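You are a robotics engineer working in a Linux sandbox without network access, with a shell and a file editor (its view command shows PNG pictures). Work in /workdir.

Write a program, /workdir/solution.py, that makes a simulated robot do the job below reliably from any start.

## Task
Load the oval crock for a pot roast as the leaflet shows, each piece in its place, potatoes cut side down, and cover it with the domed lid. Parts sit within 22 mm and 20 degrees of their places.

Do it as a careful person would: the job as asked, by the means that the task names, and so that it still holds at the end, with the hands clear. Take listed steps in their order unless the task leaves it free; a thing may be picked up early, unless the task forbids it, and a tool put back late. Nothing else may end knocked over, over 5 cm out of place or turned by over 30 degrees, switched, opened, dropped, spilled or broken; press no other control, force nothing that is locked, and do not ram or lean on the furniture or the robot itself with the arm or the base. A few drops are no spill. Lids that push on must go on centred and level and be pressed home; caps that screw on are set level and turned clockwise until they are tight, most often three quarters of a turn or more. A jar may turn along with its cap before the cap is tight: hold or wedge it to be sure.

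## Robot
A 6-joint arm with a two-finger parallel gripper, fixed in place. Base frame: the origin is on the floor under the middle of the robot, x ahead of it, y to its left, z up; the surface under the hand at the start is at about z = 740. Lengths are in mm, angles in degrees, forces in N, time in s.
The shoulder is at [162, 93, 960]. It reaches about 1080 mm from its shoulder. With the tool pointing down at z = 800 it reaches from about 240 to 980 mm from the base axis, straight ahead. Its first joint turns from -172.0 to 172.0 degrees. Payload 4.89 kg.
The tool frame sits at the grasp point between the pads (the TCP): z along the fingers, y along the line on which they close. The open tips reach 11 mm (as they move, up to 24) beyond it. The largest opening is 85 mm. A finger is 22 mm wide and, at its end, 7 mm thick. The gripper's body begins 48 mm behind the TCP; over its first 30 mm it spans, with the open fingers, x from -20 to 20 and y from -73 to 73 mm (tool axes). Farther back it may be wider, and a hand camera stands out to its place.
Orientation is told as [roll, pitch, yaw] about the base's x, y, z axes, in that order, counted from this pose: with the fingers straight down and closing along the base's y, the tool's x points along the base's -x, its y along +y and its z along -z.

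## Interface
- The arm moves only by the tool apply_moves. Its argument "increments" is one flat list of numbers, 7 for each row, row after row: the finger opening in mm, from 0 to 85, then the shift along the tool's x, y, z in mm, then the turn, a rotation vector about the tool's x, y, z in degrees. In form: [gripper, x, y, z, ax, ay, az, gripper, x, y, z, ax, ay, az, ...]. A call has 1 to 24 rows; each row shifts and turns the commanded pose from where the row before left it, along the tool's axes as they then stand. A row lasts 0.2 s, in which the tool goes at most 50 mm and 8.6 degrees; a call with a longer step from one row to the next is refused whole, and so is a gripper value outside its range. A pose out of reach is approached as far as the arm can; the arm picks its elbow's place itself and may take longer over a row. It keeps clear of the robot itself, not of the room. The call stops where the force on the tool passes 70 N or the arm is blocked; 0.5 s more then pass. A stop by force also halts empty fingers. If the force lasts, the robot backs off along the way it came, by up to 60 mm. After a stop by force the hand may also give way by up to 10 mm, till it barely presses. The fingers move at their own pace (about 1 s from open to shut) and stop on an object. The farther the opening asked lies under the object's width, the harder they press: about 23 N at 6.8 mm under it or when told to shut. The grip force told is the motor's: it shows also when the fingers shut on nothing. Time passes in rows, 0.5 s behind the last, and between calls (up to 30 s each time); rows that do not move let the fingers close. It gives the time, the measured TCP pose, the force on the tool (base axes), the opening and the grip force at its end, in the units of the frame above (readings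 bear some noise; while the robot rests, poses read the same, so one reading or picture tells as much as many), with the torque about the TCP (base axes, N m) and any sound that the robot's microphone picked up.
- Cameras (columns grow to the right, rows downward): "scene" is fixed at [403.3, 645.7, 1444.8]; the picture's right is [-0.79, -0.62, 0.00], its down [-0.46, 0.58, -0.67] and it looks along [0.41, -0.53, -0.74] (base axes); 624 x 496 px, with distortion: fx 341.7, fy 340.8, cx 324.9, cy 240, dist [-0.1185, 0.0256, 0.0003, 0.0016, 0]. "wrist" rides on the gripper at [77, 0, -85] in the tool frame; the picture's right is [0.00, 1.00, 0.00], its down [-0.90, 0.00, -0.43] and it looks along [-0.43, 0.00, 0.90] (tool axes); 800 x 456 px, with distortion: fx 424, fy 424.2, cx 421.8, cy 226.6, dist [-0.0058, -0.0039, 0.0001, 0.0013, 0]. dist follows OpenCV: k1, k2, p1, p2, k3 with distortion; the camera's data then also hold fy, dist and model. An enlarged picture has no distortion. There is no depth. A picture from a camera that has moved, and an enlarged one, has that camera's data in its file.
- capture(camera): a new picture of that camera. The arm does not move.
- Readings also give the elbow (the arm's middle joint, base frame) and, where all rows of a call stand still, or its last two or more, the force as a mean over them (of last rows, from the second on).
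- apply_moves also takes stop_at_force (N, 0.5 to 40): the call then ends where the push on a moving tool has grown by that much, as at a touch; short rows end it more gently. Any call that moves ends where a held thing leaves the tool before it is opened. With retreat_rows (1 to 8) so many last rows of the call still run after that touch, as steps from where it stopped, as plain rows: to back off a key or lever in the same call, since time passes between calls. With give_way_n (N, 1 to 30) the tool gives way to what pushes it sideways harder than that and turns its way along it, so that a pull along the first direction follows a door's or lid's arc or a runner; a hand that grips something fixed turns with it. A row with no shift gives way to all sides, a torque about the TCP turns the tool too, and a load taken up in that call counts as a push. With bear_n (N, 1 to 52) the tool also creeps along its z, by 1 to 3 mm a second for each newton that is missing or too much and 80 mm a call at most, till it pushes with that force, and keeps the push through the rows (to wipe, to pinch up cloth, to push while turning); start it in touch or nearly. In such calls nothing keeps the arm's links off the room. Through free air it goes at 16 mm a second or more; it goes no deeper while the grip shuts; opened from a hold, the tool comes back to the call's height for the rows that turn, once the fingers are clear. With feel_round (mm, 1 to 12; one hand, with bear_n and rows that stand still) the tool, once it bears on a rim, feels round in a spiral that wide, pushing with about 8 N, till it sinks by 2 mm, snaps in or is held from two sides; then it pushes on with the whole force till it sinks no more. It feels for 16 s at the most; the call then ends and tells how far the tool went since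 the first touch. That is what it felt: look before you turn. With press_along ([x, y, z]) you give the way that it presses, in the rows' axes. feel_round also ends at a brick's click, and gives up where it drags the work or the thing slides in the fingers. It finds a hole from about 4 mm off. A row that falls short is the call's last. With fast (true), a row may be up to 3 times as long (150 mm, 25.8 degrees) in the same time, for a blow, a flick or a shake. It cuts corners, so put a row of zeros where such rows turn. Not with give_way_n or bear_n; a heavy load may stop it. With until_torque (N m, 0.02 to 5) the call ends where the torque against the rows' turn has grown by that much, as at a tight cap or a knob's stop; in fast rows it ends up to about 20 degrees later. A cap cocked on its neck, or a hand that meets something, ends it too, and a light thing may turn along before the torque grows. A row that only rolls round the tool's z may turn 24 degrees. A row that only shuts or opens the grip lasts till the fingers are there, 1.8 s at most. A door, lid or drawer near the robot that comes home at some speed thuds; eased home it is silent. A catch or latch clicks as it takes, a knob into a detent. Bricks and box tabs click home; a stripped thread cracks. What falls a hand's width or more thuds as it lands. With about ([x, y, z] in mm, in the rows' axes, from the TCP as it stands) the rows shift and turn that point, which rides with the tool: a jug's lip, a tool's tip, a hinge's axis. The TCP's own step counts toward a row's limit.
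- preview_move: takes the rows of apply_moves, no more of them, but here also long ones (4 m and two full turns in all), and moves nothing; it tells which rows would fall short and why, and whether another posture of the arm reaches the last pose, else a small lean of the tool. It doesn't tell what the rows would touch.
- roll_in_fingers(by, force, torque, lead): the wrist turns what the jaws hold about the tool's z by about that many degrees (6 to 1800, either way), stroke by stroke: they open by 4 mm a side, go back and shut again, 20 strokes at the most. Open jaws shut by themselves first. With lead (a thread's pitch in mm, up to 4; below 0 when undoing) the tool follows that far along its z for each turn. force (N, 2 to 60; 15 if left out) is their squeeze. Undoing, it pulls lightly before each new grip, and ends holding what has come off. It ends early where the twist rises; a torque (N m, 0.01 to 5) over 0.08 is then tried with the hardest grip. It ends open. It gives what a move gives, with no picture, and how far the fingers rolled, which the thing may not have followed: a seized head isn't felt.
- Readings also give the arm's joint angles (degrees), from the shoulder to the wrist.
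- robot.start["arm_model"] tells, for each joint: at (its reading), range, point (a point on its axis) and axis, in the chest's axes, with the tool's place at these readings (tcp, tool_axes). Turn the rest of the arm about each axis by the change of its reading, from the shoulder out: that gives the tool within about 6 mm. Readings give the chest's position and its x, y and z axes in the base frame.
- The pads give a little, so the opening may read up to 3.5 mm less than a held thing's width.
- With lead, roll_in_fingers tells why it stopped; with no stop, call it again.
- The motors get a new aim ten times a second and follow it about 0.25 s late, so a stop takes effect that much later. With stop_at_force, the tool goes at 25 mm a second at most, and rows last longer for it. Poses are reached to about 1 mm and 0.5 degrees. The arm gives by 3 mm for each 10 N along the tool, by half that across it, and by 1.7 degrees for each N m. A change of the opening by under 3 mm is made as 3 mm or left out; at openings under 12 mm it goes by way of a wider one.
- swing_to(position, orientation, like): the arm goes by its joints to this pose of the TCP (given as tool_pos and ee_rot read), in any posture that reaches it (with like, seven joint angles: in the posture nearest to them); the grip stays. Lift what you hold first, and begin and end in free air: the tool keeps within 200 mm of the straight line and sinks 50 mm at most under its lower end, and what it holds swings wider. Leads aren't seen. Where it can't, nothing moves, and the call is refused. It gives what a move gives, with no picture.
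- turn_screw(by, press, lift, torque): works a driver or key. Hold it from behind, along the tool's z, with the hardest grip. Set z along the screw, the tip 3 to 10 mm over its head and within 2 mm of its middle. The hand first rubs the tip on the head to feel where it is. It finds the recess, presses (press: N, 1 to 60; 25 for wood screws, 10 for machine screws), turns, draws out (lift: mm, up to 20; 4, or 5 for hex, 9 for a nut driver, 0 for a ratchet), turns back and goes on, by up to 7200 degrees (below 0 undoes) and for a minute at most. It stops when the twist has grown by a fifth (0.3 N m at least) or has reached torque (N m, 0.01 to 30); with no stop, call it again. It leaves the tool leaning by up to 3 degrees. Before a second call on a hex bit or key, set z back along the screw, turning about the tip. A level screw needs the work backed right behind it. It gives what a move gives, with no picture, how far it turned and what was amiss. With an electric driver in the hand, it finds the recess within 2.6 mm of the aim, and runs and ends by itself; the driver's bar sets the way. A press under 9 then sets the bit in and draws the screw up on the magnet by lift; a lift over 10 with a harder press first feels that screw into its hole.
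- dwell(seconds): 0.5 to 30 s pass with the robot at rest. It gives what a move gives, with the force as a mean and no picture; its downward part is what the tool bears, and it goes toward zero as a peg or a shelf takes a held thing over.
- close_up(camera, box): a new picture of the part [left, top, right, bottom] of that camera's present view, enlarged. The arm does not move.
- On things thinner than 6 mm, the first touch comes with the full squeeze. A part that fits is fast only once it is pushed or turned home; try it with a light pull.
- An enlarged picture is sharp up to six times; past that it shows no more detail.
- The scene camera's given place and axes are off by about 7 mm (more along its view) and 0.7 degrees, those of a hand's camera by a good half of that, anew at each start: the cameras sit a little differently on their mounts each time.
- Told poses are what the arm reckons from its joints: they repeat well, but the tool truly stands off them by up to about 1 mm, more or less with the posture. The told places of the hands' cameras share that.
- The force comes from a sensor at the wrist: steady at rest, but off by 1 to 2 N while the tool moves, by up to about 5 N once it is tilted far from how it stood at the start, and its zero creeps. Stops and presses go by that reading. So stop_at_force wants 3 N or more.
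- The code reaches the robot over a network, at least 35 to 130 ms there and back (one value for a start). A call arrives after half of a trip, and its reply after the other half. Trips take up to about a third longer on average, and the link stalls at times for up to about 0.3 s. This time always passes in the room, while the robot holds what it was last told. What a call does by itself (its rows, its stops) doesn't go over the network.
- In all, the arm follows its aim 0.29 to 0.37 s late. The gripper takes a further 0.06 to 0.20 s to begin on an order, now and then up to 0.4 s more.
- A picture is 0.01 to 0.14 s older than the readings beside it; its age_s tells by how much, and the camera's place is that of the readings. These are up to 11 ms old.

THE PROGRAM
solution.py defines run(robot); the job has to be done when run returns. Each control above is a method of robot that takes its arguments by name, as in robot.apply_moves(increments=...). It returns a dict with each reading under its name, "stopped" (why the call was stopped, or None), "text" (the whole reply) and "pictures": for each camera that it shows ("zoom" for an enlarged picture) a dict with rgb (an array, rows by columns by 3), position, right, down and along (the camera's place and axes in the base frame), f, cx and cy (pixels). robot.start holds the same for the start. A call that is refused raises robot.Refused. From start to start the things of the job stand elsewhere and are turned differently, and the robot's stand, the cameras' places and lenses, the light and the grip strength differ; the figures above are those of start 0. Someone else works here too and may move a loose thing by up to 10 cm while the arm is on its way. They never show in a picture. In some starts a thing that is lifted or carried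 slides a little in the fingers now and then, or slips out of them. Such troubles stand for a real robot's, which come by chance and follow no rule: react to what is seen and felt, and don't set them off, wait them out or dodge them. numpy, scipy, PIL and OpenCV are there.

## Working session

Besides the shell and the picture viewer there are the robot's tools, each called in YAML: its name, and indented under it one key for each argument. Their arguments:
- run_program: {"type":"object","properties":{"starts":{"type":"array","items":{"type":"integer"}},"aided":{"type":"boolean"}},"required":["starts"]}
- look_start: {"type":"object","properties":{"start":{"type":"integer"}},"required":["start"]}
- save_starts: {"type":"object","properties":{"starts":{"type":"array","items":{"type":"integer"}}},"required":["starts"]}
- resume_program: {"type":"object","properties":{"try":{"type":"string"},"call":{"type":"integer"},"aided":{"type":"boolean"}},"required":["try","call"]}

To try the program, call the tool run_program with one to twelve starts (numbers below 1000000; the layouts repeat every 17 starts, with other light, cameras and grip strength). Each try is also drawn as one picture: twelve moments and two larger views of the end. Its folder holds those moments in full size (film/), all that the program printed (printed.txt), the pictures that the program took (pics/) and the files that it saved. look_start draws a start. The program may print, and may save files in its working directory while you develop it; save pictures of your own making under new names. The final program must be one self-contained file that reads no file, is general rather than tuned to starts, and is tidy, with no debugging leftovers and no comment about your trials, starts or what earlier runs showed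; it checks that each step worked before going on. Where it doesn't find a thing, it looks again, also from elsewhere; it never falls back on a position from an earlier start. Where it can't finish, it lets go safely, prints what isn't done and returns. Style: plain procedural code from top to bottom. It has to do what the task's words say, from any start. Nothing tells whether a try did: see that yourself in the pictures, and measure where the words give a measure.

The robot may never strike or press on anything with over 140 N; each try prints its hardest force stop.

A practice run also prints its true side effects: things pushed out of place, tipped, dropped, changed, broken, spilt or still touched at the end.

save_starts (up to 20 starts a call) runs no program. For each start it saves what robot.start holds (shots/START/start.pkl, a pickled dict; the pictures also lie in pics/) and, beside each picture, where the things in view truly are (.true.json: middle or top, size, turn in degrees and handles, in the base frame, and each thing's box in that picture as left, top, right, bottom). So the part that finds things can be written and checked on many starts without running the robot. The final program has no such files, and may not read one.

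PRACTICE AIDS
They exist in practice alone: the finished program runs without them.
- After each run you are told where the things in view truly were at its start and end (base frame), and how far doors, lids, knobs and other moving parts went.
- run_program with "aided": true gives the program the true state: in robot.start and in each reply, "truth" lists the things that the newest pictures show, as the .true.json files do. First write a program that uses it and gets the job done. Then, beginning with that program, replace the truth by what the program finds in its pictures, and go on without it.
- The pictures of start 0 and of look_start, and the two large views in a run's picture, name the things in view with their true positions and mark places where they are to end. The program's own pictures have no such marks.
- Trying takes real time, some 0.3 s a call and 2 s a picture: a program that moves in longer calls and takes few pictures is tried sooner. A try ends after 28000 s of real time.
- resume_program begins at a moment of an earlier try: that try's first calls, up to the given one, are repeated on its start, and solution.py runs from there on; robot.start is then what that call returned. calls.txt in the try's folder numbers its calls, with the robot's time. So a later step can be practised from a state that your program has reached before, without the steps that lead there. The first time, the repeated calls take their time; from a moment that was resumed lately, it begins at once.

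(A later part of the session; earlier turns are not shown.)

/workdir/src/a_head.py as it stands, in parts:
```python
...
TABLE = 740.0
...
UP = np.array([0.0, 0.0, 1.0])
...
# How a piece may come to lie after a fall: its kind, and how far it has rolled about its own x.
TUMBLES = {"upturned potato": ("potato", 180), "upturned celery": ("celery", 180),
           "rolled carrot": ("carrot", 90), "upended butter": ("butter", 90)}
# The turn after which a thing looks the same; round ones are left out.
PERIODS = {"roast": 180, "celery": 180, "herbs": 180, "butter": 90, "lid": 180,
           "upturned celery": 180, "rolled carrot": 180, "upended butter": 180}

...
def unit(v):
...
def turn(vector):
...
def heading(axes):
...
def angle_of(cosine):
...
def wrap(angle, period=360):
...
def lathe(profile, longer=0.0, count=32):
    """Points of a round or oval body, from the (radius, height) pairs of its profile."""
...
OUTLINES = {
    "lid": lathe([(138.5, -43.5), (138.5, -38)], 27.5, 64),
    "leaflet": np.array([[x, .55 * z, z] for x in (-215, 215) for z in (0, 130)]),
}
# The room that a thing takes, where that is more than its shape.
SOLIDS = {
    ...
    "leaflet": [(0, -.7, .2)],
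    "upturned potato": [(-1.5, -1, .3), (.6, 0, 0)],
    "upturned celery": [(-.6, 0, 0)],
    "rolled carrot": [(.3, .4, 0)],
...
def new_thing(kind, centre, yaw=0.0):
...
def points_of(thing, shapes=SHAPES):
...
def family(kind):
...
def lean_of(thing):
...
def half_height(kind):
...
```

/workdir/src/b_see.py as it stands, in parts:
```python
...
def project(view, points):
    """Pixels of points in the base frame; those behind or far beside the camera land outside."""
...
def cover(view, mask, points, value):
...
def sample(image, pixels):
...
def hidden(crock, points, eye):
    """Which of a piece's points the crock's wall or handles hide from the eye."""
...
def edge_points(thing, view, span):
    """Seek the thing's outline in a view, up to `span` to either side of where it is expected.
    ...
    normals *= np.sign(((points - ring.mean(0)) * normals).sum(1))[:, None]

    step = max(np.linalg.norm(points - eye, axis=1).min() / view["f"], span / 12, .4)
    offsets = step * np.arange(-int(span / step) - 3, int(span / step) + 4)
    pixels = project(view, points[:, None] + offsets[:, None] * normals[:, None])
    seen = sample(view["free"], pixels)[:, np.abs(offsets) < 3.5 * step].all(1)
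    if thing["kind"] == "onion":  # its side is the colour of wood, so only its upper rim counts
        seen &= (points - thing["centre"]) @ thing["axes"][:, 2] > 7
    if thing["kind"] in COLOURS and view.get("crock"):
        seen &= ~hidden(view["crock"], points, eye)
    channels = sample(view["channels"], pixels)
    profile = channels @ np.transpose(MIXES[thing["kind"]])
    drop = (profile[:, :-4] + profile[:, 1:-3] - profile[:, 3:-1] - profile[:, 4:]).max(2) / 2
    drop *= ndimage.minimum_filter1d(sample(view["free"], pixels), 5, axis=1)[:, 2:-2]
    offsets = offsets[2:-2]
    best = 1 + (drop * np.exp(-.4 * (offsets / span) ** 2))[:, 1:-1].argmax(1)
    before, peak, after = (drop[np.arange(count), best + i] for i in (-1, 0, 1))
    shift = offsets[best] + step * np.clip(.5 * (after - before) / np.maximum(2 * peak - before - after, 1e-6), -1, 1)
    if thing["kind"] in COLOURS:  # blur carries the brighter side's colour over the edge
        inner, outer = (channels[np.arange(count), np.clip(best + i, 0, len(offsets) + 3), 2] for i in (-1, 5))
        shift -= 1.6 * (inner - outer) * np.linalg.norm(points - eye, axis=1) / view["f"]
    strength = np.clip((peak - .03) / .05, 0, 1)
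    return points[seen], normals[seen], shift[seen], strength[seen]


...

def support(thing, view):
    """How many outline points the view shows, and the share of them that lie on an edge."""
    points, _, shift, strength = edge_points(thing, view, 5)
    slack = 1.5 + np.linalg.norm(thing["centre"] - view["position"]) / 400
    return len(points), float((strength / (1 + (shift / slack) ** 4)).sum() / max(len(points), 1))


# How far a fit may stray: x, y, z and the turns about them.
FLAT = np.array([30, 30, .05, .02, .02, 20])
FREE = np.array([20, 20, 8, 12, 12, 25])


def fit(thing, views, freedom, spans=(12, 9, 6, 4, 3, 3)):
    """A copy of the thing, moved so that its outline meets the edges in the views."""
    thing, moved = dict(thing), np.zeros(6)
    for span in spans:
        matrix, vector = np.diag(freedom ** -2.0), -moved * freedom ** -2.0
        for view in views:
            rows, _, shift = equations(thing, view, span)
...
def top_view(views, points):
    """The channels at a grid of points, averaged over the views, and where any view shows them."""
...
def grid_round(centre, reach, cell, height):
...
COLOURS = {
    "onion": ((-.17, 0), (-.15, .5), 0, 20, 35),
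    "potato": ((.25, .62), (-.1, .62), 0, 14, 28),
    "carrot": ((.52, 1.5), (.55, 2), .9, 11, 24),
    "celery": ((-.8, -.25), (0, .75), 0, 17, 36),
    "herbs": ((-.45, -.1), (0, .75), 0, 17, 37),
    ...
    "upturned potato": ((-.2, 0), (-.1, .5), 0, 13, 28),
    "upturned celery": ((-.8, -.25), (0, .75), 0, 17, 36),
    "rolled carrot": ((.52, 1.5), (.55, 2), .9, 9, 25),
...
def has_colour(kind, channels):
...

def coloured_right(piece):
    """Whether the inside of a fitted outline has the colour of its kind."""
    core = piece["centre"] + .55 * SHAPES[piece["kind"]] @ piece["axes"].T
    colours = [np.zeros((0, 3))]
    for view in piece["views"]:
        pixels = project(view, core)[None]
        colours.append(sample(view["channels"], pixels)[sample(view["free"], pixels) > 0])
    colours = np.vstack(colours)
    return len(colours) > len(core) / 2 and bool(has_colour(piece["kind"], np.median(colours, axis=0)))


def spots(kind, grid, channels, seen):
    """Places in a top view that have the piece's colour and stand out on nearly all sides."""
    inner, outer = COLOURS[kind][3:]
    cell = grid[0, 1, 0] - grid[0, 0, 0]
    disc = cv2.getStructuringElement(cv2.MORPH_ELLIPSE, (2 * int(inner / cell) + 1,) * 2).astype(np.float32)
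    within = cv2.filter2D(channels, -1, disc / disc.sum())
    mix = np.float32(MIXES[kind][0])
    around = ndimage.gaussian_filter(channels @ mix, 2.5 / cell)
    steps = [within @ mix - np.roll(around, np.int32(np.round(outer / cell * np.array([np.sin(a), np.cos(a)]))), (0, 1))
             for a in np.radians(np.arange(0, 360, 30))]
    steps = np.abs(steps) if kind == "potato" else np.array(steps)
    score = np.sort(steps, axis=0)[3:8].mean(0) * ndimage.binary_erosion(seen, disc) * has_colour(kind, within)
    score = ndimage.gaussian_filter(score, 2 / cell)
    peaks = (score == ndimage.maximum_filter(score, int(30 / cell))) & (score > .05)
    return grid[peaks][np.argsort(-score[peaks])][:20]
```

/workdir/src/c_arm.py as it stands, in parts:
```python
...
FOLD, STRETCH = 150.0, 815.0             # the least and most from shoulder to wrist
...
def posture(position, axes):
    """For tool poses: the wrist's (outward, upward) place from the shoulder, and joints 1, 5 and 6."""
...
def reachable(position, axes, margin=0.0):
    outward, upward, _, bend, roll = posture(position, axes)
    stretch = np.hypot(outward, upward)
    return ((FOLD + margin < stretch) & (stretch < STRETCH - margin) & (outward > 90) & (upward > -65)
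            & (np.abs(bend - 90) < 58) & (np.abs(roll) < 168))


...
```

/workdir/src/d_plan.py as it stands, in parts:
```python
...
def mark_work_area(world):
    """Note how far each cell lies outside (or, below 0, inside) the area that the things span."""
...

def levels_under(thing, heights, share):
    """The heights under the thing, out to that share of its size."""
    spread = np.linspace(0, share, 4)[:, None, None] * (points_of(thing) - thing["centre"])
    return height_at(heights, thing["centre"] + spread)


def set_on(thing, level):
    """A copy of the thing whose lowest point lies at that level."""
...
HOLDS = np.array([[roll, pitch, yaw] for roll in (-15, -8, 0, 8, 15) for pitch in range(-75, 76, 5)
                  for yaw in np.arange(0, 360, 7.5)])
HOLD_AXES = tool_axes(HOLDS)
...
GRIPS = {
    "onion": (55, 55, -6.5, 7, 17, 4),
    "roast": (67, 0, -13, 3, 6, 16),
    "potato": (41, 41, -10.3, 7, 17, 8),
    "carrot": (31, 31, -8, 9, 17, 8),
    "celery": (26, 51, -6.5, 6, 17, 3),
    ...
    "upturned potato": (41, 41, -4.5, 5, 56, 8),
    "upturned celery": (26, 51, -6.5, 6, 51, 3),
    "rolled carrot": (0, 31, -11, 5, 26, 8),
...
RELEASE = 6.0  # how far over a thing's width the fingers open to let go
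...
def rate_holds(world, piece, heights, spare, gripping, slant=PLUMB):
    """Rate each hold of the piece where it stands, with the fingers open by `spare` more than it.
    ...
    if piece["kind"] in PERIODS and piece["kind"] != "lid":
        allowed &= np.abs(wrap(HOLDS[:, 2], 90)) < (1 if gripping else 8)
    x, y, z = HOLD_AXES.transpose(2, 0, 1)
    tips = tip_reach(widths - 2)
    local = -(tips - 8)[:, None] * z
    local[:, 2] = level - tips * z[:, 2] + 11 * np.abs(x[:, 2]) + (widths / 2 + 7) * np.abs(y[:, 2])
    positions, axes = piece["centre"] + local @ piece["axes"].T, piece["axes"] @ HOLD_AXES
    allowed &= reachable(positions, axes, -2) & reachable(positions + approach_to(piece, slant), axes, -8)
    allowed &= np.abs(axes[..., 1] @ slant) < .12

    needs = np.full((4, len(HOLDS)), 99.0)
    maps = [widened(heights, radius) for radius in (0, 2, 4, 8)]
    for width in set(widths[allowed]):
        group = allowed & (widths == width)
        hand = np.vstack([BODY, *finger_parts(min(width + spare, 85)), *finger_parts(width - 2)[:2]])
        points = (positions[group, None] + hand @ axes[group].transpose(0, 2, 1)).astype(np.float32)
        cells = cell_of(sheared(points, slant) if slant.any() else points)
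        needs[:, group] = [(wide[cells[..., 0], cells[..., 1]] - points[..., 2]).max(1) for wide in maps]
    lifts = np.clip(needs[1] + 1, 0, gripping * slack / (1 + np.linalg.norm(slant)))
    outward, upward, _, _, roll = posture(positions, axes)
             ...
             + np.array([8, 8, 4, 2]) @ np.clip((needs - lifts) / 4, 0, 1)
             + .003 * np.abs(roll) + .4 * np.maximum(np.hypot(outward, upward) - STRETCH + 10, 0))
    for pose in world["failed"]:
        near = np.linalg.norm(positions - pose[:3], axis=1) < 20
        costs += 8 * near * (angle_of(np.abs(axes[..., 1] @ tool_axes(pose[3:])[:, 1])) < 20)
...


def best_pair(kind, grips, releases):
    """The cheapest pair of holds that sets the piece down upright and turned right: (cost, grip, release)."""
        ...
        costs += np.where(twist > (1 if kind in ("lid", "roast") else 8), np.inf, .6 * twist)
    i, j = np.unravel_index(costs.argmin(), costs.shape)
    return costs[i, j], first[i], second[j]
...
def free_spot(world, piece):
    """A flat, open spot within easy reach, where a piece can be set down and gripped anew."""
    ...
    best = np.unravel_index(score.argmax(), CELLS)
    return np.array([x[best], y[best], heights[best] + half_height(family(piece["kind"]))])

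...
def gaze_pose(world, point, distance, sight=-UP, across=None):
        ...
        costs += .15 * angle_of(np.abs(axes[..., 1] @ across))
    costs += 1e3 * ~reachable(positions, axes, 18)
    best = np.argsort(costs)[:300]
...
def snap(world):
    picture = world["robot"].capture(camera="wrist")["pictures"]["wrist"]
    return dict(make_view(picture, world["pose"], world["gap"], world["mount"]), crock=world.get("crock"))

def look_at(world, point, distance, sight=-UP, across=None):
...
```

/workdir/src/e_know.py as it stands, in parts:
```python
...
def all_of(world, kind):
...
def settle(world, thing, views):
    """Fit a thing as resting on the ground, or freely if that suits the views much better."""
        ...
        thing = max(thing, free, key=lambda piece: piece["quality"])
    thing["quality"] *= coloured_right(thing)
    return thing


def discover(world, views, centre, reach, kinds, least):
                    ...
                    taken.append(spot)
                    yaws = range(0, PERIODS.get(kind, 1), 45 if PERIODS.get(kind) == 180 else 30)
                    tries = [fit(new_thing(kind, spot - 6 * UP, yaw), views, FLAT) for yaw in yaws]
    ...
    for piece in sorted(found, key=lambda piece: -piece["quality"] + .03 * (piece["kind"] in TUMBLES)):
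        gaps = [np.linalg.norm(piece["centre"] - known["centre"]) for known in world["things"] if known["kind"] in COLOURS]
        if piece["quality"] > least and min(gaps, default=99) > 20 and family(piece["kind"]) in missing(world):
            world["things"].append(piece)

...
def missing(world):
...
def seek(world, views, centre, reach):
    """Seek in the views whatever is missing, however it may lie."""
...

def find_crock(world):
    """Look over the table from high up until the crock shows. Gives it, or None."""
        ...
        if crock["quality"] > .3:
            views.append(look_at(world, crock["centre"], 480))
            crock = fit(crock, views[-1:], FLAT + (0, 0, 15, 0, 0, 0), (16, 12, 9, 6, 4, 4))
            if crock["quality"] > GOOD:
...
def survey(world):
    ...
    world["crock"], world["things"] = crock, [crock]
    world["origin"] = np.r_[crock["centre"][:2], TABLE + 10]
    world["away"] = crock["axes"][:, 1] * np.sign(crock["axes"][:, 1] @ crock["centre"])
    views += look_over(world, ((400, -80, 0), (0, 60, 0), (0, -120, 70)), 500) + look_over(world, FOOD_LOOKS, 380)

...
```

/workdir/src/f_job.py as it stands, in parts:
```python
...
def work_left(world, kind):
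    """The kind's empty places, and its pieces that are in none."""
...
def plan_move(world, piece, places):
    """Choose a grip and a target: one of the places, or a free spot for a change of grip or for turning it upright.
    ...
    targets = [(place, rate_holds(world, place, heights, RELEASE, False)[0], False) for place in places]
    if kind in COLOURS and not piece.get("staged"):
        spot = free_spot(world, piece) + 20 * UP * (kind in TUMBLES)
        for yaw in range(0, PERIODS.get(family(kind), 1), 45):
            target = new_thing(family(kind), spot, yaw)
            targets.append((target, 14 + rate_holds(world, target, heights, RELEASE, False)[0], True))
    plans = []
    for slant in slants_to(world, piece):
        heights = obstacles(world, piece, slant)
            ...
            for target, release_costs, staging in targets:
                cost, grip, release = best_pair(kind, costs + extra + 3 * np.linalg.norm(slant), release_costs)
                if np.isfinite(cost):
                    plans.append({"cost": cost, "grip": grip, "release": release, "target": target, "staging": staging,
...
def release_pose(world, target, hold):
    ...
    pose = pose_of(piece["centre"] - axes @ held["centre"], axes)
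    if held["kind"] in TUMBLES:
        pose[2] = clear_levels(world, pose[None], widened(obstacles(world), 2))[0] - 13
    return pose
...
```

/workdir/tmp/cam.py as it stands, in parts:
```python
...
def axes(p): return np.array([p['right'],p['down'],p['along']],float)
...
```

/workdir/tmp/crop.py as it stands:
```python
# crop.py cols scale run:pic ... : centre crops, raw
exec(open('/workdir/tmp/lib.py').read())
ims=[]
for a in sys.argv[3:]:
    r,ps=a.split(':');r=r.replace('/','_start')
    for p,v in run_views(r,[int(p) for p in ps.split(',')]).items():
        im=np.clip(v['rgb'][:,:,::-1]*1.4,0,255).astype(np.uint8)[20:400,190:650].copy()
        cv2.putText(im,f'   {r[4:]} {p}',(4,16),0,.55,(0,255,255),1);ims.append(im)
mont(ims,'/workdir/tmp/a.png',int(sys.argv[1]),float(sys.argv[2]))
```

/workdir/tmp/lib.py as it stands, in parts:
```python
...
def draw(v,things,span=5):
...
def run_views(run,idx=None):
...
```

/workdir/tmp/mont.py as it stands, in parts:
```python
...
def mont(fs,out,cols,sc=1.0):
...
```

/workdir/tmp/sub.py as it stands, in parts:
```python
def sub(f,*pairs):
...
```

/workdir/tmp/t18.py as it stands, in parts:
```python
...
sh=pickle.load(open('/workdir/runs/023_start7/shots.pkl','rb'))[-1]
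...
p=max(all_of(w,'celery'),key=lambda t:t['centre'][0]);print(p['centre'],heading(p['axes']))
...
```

View /workdir/tmp/a.png

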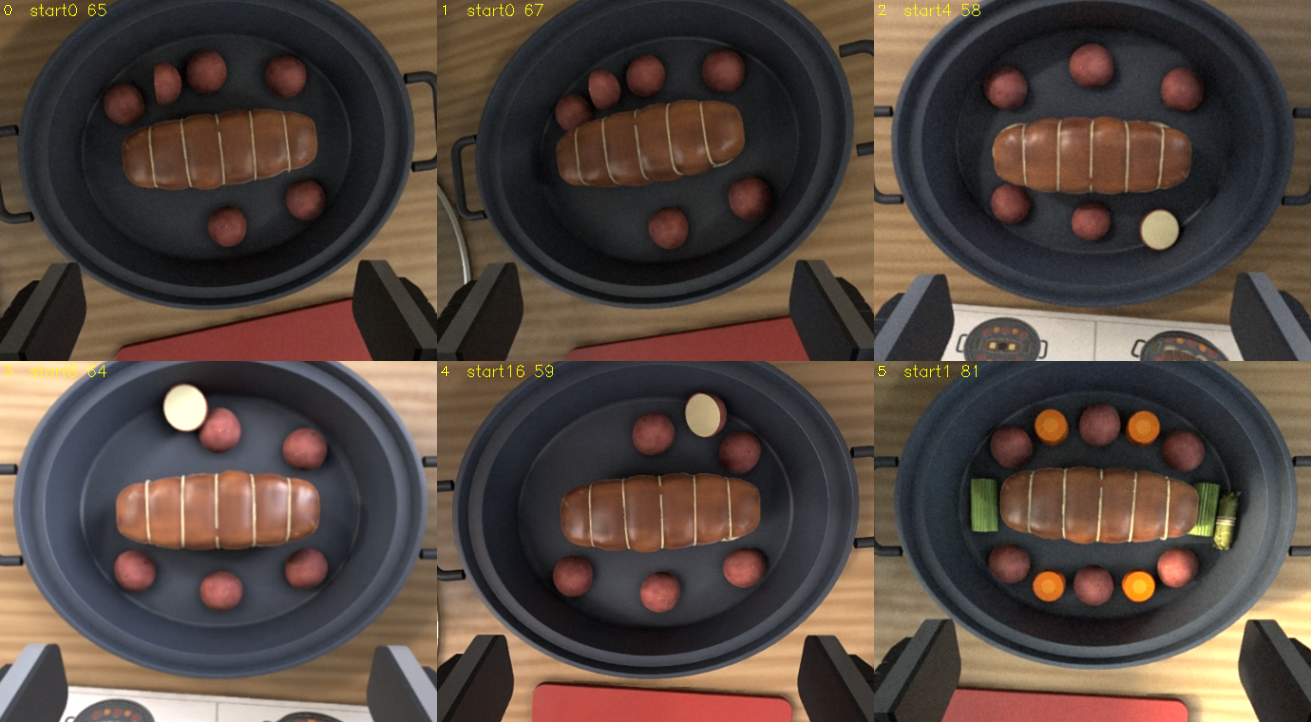

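```bash
cd /workdir; python3 - <<'EOF'
import sys,cv2,glob
sys.path.insert(0,'tmp')
from mont import mont
ims=[cv2.imread(glob.glob('shots/8/pics/*scene.png')[0]), cv2.imread(sorted(glob.glob('runs/027_start8/film/*'))[-4])]
print(sorted(glob.glob('runs/027_start8/film/*'))[-4],[i.shape for i in ims])
ims=[cv2.resize(i,(624,496)) for i in ims]
mont(ims,'tmp/a.png',2,1)
EOF
```

```text
runs/027_start8/film/08_387s.png [(496, 624, 3), (400, 640, 3)]
```

View /workdir/tmp/a.png

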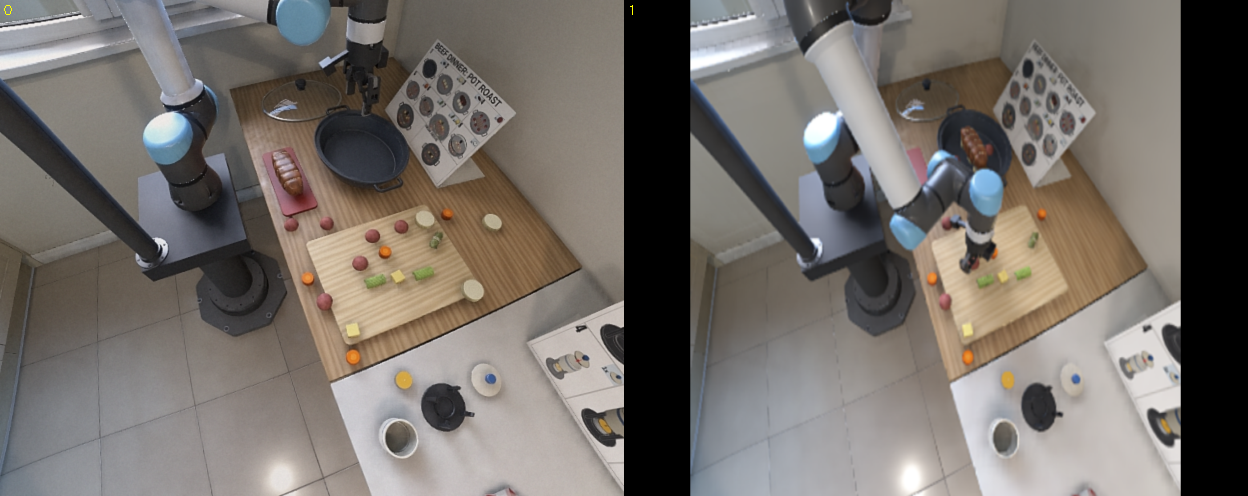

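```bash
cd /workdir
cat > tmp/stray.py <<'EOF'
exec(open('/workdir/tmp/lib.py').read())
def world_at(run,pics):
    V=run_views(run,pics);vs=[V[p] for p in pics];sh=vs[-1]['shot']
    w={'things':[dict(t,views=[]) for t in sh['things']],'failed':[],'held':None,'pose':sh['pose'],'gap':85,'opening':85}
    w['crock']=c=all_of(w,'crock')[0];mark_work_area(w)
    w['origin']=np.r_[c['centre'][:2],750];w['away']=c['axes'][:,1]*np.sign(c['axes'][:,1]@c['centre'])
    for v in vs: v['crock']=c;v['world']=w
    return w,vs,sh['truth']
def brief(t): return "%s%s y%.0f t%.0f q%.2f"%(t["kind"],t["centre"],heading(t["axes"]),lean_of(t),t["quality"])
EOF
cat > tmp/t19.py <<'EOF'
exec(open('/workdir/tmp/stray.py').read())
for run,pics in (('027_start4',[58,59,60]),('027_start8',[64,65,66]),('027_start16',[59,60,61])):
    w,vs,T=world_at(run,pics)
    x=[x for x in T if 'potato' in x['name'] and x['tilt']>60][0];c=np.array(x['centre']);print(run,c,x['tilt'])
    k='upturned potato'
    grid=grid_round(c,60,2.,760)
    for v in vs: print('  spots',spots(k,grid,*top_view([v],grid))[:,:2].tolist(), sample(v['channels'],project(v,c+(0,0,10))[None,None])[0,0].round(2).tolist())
    t=new_thing(k,c);f=fit(t,vs,FLAT);g=fit(t,vs,FREE);s=settle(w,t,vs)
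    print('  ',brief(f),brief(g),brief(s),coloured_right(g),[np.round(support(g,v),2).tolist() for v in vs])
    if run=='027_start4': ims=[]
    for v in vs:
        q=project(v,c).astype(int);ims.append(cv2.resize(draw(v,[g])[q[1]-45:q[1]+45,q[0]-45:q[0]+45],None,fx=2,fy=2))
mont(ims,'/workdir/tmp/a.png',9,1)
EOF
python3 tmp/t19.py; cat >> tmp/t18.py <<'EOF'
i=np.where((HOLDS==(0,-50,270)).all(1))[0][0];ax=p['axes']@HOLD_AXES[i]
print(reachable(pos[i],ax,-2),reachable(pos[i]+45*UP,ax,-8),posture(pos[i],ax),posture(pos[i]+45*UP,ax))
EOF
python3 tmp/t18.py | tail -1
```

```text
027_start4 [828. 427. 758.] 164
  spots [[826.0, 425.0], [816.0, 473.0], [868.0, 461.0]] [-0.09000000357627869, 0.2199999988079071, 4.849999904632568]
  spots [[826.0, 425.0], [814.0, 473.0], [872.0, 455.0], [840.0, 473.0]] [-0.09000000357627869, 0.2199999988079071, 4.820000171661377]
  spots [[826.0, 431.0]] [-0.09000000357627869, 0.1599999964237213, 4.619999885559082]
   upturned potato[827.8 427.5 758. ] y-0 t0 q0.38 upturned potato[826.2 427.3 753.5] y-1 t20 q0.62 upturned potato[826.3 427.3 753.2] y-5 t20 q0.52 True [[40.0, 0.62], [40.0, 0.72], [40.0, 0.52]]
027_start8 [490. -27. 758.] 164
  spots [[492.0, -25.0]] [-0.07000000029802322, 0.18000000715255737, 5.309999942779541]
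  spots [[492.0, -27.0]] [-0.07000000029802322, 0.17000000178813934, 5.320000171661377]
  spots [[492.0, -21.0]] [-0.07000000029802322, 0.17000000178813934, 5.349999904632568]
   upturned potato[489.3 -26.4 758. ] y0 t0 q0.46 upturned potato[492.  -27.  752.6] y5 t18 q0.59 upturned potato[492.3 -27.5 752.2] y6 t20 q0.52 True [[40.0, 0.67], [40.0, 0.55], [40.0, 0.55]]
027_start16 [ 928. -237.  761.] 133
  spots [[930.0, -227.0]] [-0.05999999865889549, 0.25, 4.809999942779541]
  spots [[928.0, -235.0]] [-0.03999999910593033, 0.20999999344348907, 4.860000133514404]
  spots [[934.0, -227.0]] [-0.05999999865889549, 0.25, 4.760000228881836]
   upturned potato[ 928.9 -234.2  761. ] y0 t0 q0.43 upturned potato[ 927.8 -234.1  755.5] y2 t21 q0.63 upturned potato[ 928.2 -234.5  754.1] y1 t20 q0.53 True [[40.0, 0.62], [40.0, 0.69], [40.0, 0.57]]
False False (np.float64(799.1543696917576), array(-110.8), np.float64(-8.409777412628106), np.float64(100.14699510746304), np.float64(8.637149004308165)) (np.float64(799.1543696917576), array(-65.8), np.float64(-8.409777412628106), np.float64(100.14699510746304), np.float64(8.637149004308165))
```

View /workdir/tmp/a.png

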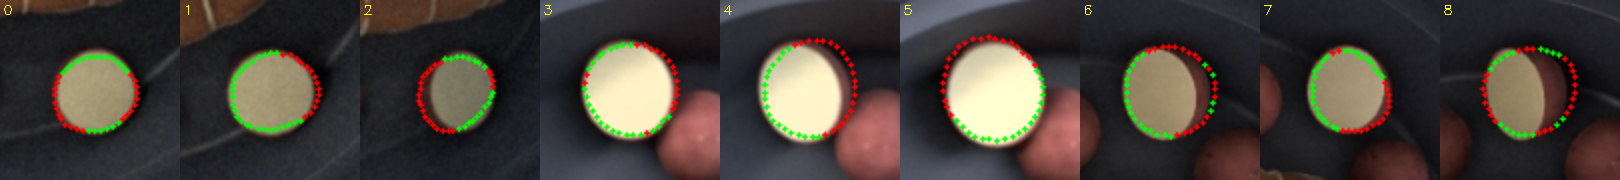

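```bash
cd /workdir; cat > tmp/e1.py <<'EOF'
from sub import sub
sub('src/a_head.py',
('''TUMBLES = {"upturned potato": ("potato", 180), "upturned celery": ("celery", 180),
''','''TUMBLES = {"upturned potato": ("potato", 180), "upended potato": ("potato", 90), "upturned celery": ("celery", 180),
'''),
('''           "upturned celery": 180, "rolled''','''           "upended potato": 360, "upturned celery": 180, "rolled'''),
('''    "leaflet": np.array([[x, .55 * z, z] for x in (-215, 215) for z in (0, 130)]),
''','''    "leaflet": np.array([[x, .55 * z, z] for x in (-215, 215) for z in (0, 130)]),
    "upturned potato": lathe([(19.3, 11.5)]),
'''),
('''    "upturned potato": [(-1.5, -1, .3), (.6, 0, 0)],
''','''    "upturned potato": [(-1.5, -1, .3)],
    "upended potato": [(.6, 0, 0), (-.6, 0, 0)],
'''))
sub('src/b_see.py',
('''    if thing["kind"] in COLOURS and view.get("crock"):
        seen &= ~hidden(view["crock"], points, eye)
''','''    if thing["kind"] in COLOURS:
        seen &= ~hidden(view["world"]["crock"], points, eye)
'''),
(('def support(','# How far a fit'),'''def support(thing, view):
    """How many outline points the view shows, and the share of them that lie on an edge.

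    Where one piece meets another, no edge need show.
    """
    points, normals, shift, strength = edge_points(thing, view, 5)
    slack = 1.5 + np.linalg.norm(thing["centre"] - view["position"]) / 400
    shares = strength / (1 + (shift / slack) ** 4)
    if thing["kind"] in COLOURS and len(points):
        neighbours = np.zeros(view["free"].shape, np.uint8)
        for other in view["world"]["things"]:
            if other["kind"] in COLOURS and 14 < np.linalg.norm(other["centre"] - thing["centre"]) < 70:
                cover(view, neighbours, points_of(other), 1)
        shares = np.maximum(shares, .6 * sample(neighbours, project(view, points + 3 * normals)[None])[0])
    return len(points), float(shares.sum() / max(len(points), 1))


'''),
('''    "upturned celery": ((-.8''','''    "upended potato": ((.2, .62), (-.1, .62), 0, 9, 26),
    "upturned celery": ((-.8'''),
(('def coloured_right(','def spots'),'''def colour_of(piece):
    """The middle colour within a fitted outline."""
    outline = points_of(piece, OUTLINES)
    core = .55 * outline + .45 * outline.mean(0)
    colours = [np.zeros((0, 3))]
    for view in piece["views"]:
        pixels = project(view, core)[None]
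        colours.append(sample(view["channels"], pixels)[sample(view["free"], pixels) > 0])
    colours = np.vstack(colours)
    return np.median(colours, axis=0) if len(colours) > len(core) / 2 else np.full(3, np.inf)


'''),
('np.full(3, np.inf)','np.full(3, 9.0)'))
sub('src/c_arm.py',
('''(outward > 90) & (upward > -65)
            & (np.abs(bend - 90) < 58) & (np.abs(roll) < 168))''','''(outward > 90)
            & (upward > np.where(outward > 760, -115, -65)) & (np.abs(bend - 90) < 58) & (np.abs(roll) < 168))'''))
sub('src/d_plan.py',
('''def levels_under(''','''def past_bounds(world, positions, axes, margin):
    """How far the wrist comes within the margin of the work area's ends and back, where walls may stand."""
    wrist = positions - 242 * axes[..., 2] - world["origin"]
    u, v = wrist @ np.cross(UP, world["away"]), wrist @ world["away"]
    return np.maximum(np.maximum(np.abs(u + 40) - 640, v - 380) + margin, 0)


def levels_under('''),
('''    "upturned celery": (26, 51''','''    "upended potato": (0, 41, -10, 8, 36, 8),
    "upturned celery": (26, 51'''),
('''    allowed &= np.abs(axes[..., 1] @ slant) < .12
''','''    allowed &= np.abs(axes[..., 1] @ slant) < .12
    if gripping:  # both fingers have to meet the piece
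        allowed &= widths * np.abs(y[:, 2]) < 2 * half_height(piece["kind"]) - 7
'''),
('''             + .003 * np.abs(roll) + .4 * np.maximum(np.hypot(outward, upward) - STRETCH + 10, 0))''',
'''             + .003 * np.abs(roll) + .4 * np.maximum(np.hypot(outward, upward) - STRETCH + 10, 0)
             + .03 * np.maximum(-65 - upward, 0) + .1 * past_bounds(world, positions, axes, 40))'''),
(('def best_pair','    i, j = np.unravel'),'''def best_pair(kind, righting, grips, releases):
    """The cheapest pair of holds that sets the piece down level and turned right: (cost, grip, release).

    In righting a tumbled piece, the holds differ by its roll.
    """
    roll, limit, count = (TUMBLES[kind][1], GRIPS[kind][4], 4000) if righting else (0, min(GRIPS[kind][4], 17), 2000)
    first, second = (np.argsort(costs)[:min(np.isfinite(costs).sum(), count)] for costs in (grips, releases))
    if not len(first) or not len(second):
        return np.inf, None, None
    cosine = np.float32(turn([roll, 0, 0])[:, 2] @ HOLD_AXES[first]) @ np.float32(HOLD_AXES[second, 2].T)
    lean = angle_of(np.abs(cosine) if family(kind) in ("carrot", "butter") else cosine) * min(17 / limit, 1)
    costs = grips[first, None] + releases[second] + np.where(lean > min(limit, 17), np.inf, .1 * lean + .01 * lean ** 2)
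    if kind in PERIODS and not righting:
        twist = np.abs(wrap(HOLDS[first, 2, None] - HOLDS[second, 2], PERIODS[kind]))
        costs += np.where(twist > (1 if kind in ("lid", "roast") else 8), np.inf, .6 * twist)
'''),
('''    return np.array([x[best], y[best], heights[best] + half_height(family(piece["kind"]))])''','''    return np.array([x[best], y[best], heights[best]])'''),
('''    costs += 1e3 * ~reachable(positions, axes, 18)''','''    costs += 1e3 * ~reachable(positions, axes, 18) + past_bounds(world, positions, axes, 110)'''),
('crock=world.get("crock"))','world=world)'),
)
sub('src/e_know.py',
('''    thing["quality"] *= coloured_right(thing)
    return thing
''','''    thing["quality"] *= bool(has_colour(kind, colour_of(thing)))
    return thing


def is_known(world, piece):
    """Whether a find is just a known piece, seen at another depth or taken for another kind."""
    rays = unit(np.array([view["position"] for view in piece["views"]]) - piece["centre"])
    for known in world["things"]:
        apart = known["centre"] - piece["centre"]
        if known["kind"] in COLOURS and (np.linalg.norm(apart) < 15 or has_colour(known["kind"], colour_of(piece))
                                         and np.median(np.linalg.norm(np.cross(apart, rays), axis=1)) < 17):
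            return True
    return False
'''),
('''45 if PERIODS.get(kind) == 180 else 30)''','''30 if kind == "butter" else 45)'''),
('''        gaps = [np.linalg.norm(piece["centre"] - known["centre"]) for known in world["things"] if known["kind"] in COLOURS]
        if piece["quality"] > least and min(gaps, default=99) > 20 and family(piece["kind"]) in missing(world):
''','''        if piece["quality"] > least and family(piece["kind"]) in missing(world) and not is_known(world, piece):
'''),
('''            views.append(look_at(world, crock["centre"], 480))
''','''            orient(world, crock)
            views.append(look_at(world, crock["centre"], 480))
'''),
('''def find_crock(world):''','''def orient(world, crock):
    """Take the crock's place and its short axis as the table's origin and its direction away from the robot."""
    world["origin"] = np.r_[crock["centre"][:2], TABLE + 10]
    world["away"] = crock["axes"][:, 1] * np.sign(crock["axes"][:, 1] @ crock["centre"])


def find_crock(world):'''),
('''    world["origin"] = np.r_[crock["centre"][:2], TABLE + 10]
    world["away"] = crock["axes"][:, 1] * np.sign(crock["axes"][:, 1] @ crock["centre"])
    views +=''','''    orient(world, crock)
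    views +='''),
)
sub('src/f_job.py',
(('''    if kind in COLOURS and not piece.get("staged"):''','    plans = []'),'''    if kind in COLOURS and not piece.get("staged"):
        spot = free_spot(world, piece)
        for lying, clear, detour in [(family(kind), 20, 14), (kind, 0, 30)] if kind in TUMBLES else [(kind, 0, 14)]:
            for yaw in range(0, min(PERIODS.get(lying, 1), 180), 45):
                target = set_on(new_thing(lying, spot, yaw), spot[2] + clear)
                targets.append((target, detour + rate_holds(world, target, heights, RELEASE, False)[0], True))
'''),
('''                cost, grip, release = best_pair(kind, costs + extra + 3 * np.linalg.norm(slant), release_costs)
''','''                cost, grip, release = best_pair(kind, target["kind"] != kind, costs + extra + 3 * np.linalg.norm(slant),
                                                release_costs)
'''),
('''    if held["kind"] in TUMBLES:
        pose[2]''','''    if held["kind"] != target["kind"]:
        pose[2]'''))
EOF
cd tmp && python3 e1.py && cd ..; cat > tmp/t19.py <<'EOF'
exec(open('/workdir/tmp/stray.py').read())
ims=[]
for a in sys.argv[1:]:
    r,ps=a.split(':');r=r.replace('/','_start')
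    w,vs,T=world_at(r,[int(p) for p in ps.split(',')]);n=len(w['things']);t0=time.time()
    c=w['crock']['centre'];print(a,missing(w))
    seek(w,vs,c if len(vs)<4 else c,240)
    for t in w['things'][n:]:
        L=[x for x in T if family(t['kind'])[:4] in x['name']]
        x=min(L,key=lambda x:np.linalg.norm(x['centre']-t['centre'])) if L else None
        print('  ',brief(t),x and (t['centre']-x['centre'],x['tilt']),'%.0fs'%(time.time()-t0));t0=time.time()
        pl=plan_move(w,t,work_left(w,family(t['kind']))[0])
        print('    ',pl and (round(pl['cost'],1),HOLDS[pl['grip']],HOLDS[pl['release']],pl['target']['kind'],pl['staging'],pl['pose']),'%.0fs'%(time.time()-t0))
        for v in vs:
            q=project(v,t['centre']).astype(int);ims.append(cv2.resize(draw(v,[t])[q[1]-45:q[1]+45,q[0]-45:q[0]+45],None,fx=2,fy=2))
if ims: mont(ims,'/workdir/tmp/a.png',9,1)
EOF
python3 tmp/t19.py 027/0:65,66,67 027/4:58,59,60 027/8:64,65,66 027/16:59,60,61 027/1:81,82,83
```

```text
027/0:65,66,67 ['potato']
   upended potato[848.6 344.8 766.7] y-10 t0 q0.87 (array([-0.4, -0.2, -0.3]), 89) 8s
     (np.float64(44.9), array([  8., -10.,  90.]), array([  0.,  65., 285.]), 'potato', True, array([850.2, 342. , 792.3,   8. , -10. ,  80.2])) 1s
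027/4:58,59,60 ['potato']
   upturned potato[823.9 427.2 757.5] y-4 t0 q0.84 (array([-4.1,  0.2, -0.5]), 164) 3s
     (np.float64(32.4), array([ 0.,  0., 30.]), array([0. , 0. , 7.5]), 'upturned potato', True, array([823.9, 427.2, 775.5,  -0. ,   0. ,  26.4])) 1s
027/8:64,65,66 ['potato']
   upturned potato[492.3 -27.3 757.5] y-1 t0 q0.84 (array([ 2.3, -0.3, -0.5]), 164) 3s
     (np.float64(44.0), array([ 8.,  5., 15.]), array([  8.,   5., 315.]), 'upturned potato', True, array([494. , -29. , 784.9,   8. ,   5. ,  13.9])) 1s
027/16:59,60,61 ['potato']
027/1:81,82,83 ['herbs']
   herbs[817.9 261.9 759.4] y-5 t2 q0.65 None 1s
     (np.float64(29.5), array([ 8., 15., 90.]), array([ 8., 15., 90.]), 'herbs', False, array([819.8, 265.4, 785.9,   7.8,  16.8,  85. ])) 0s
```

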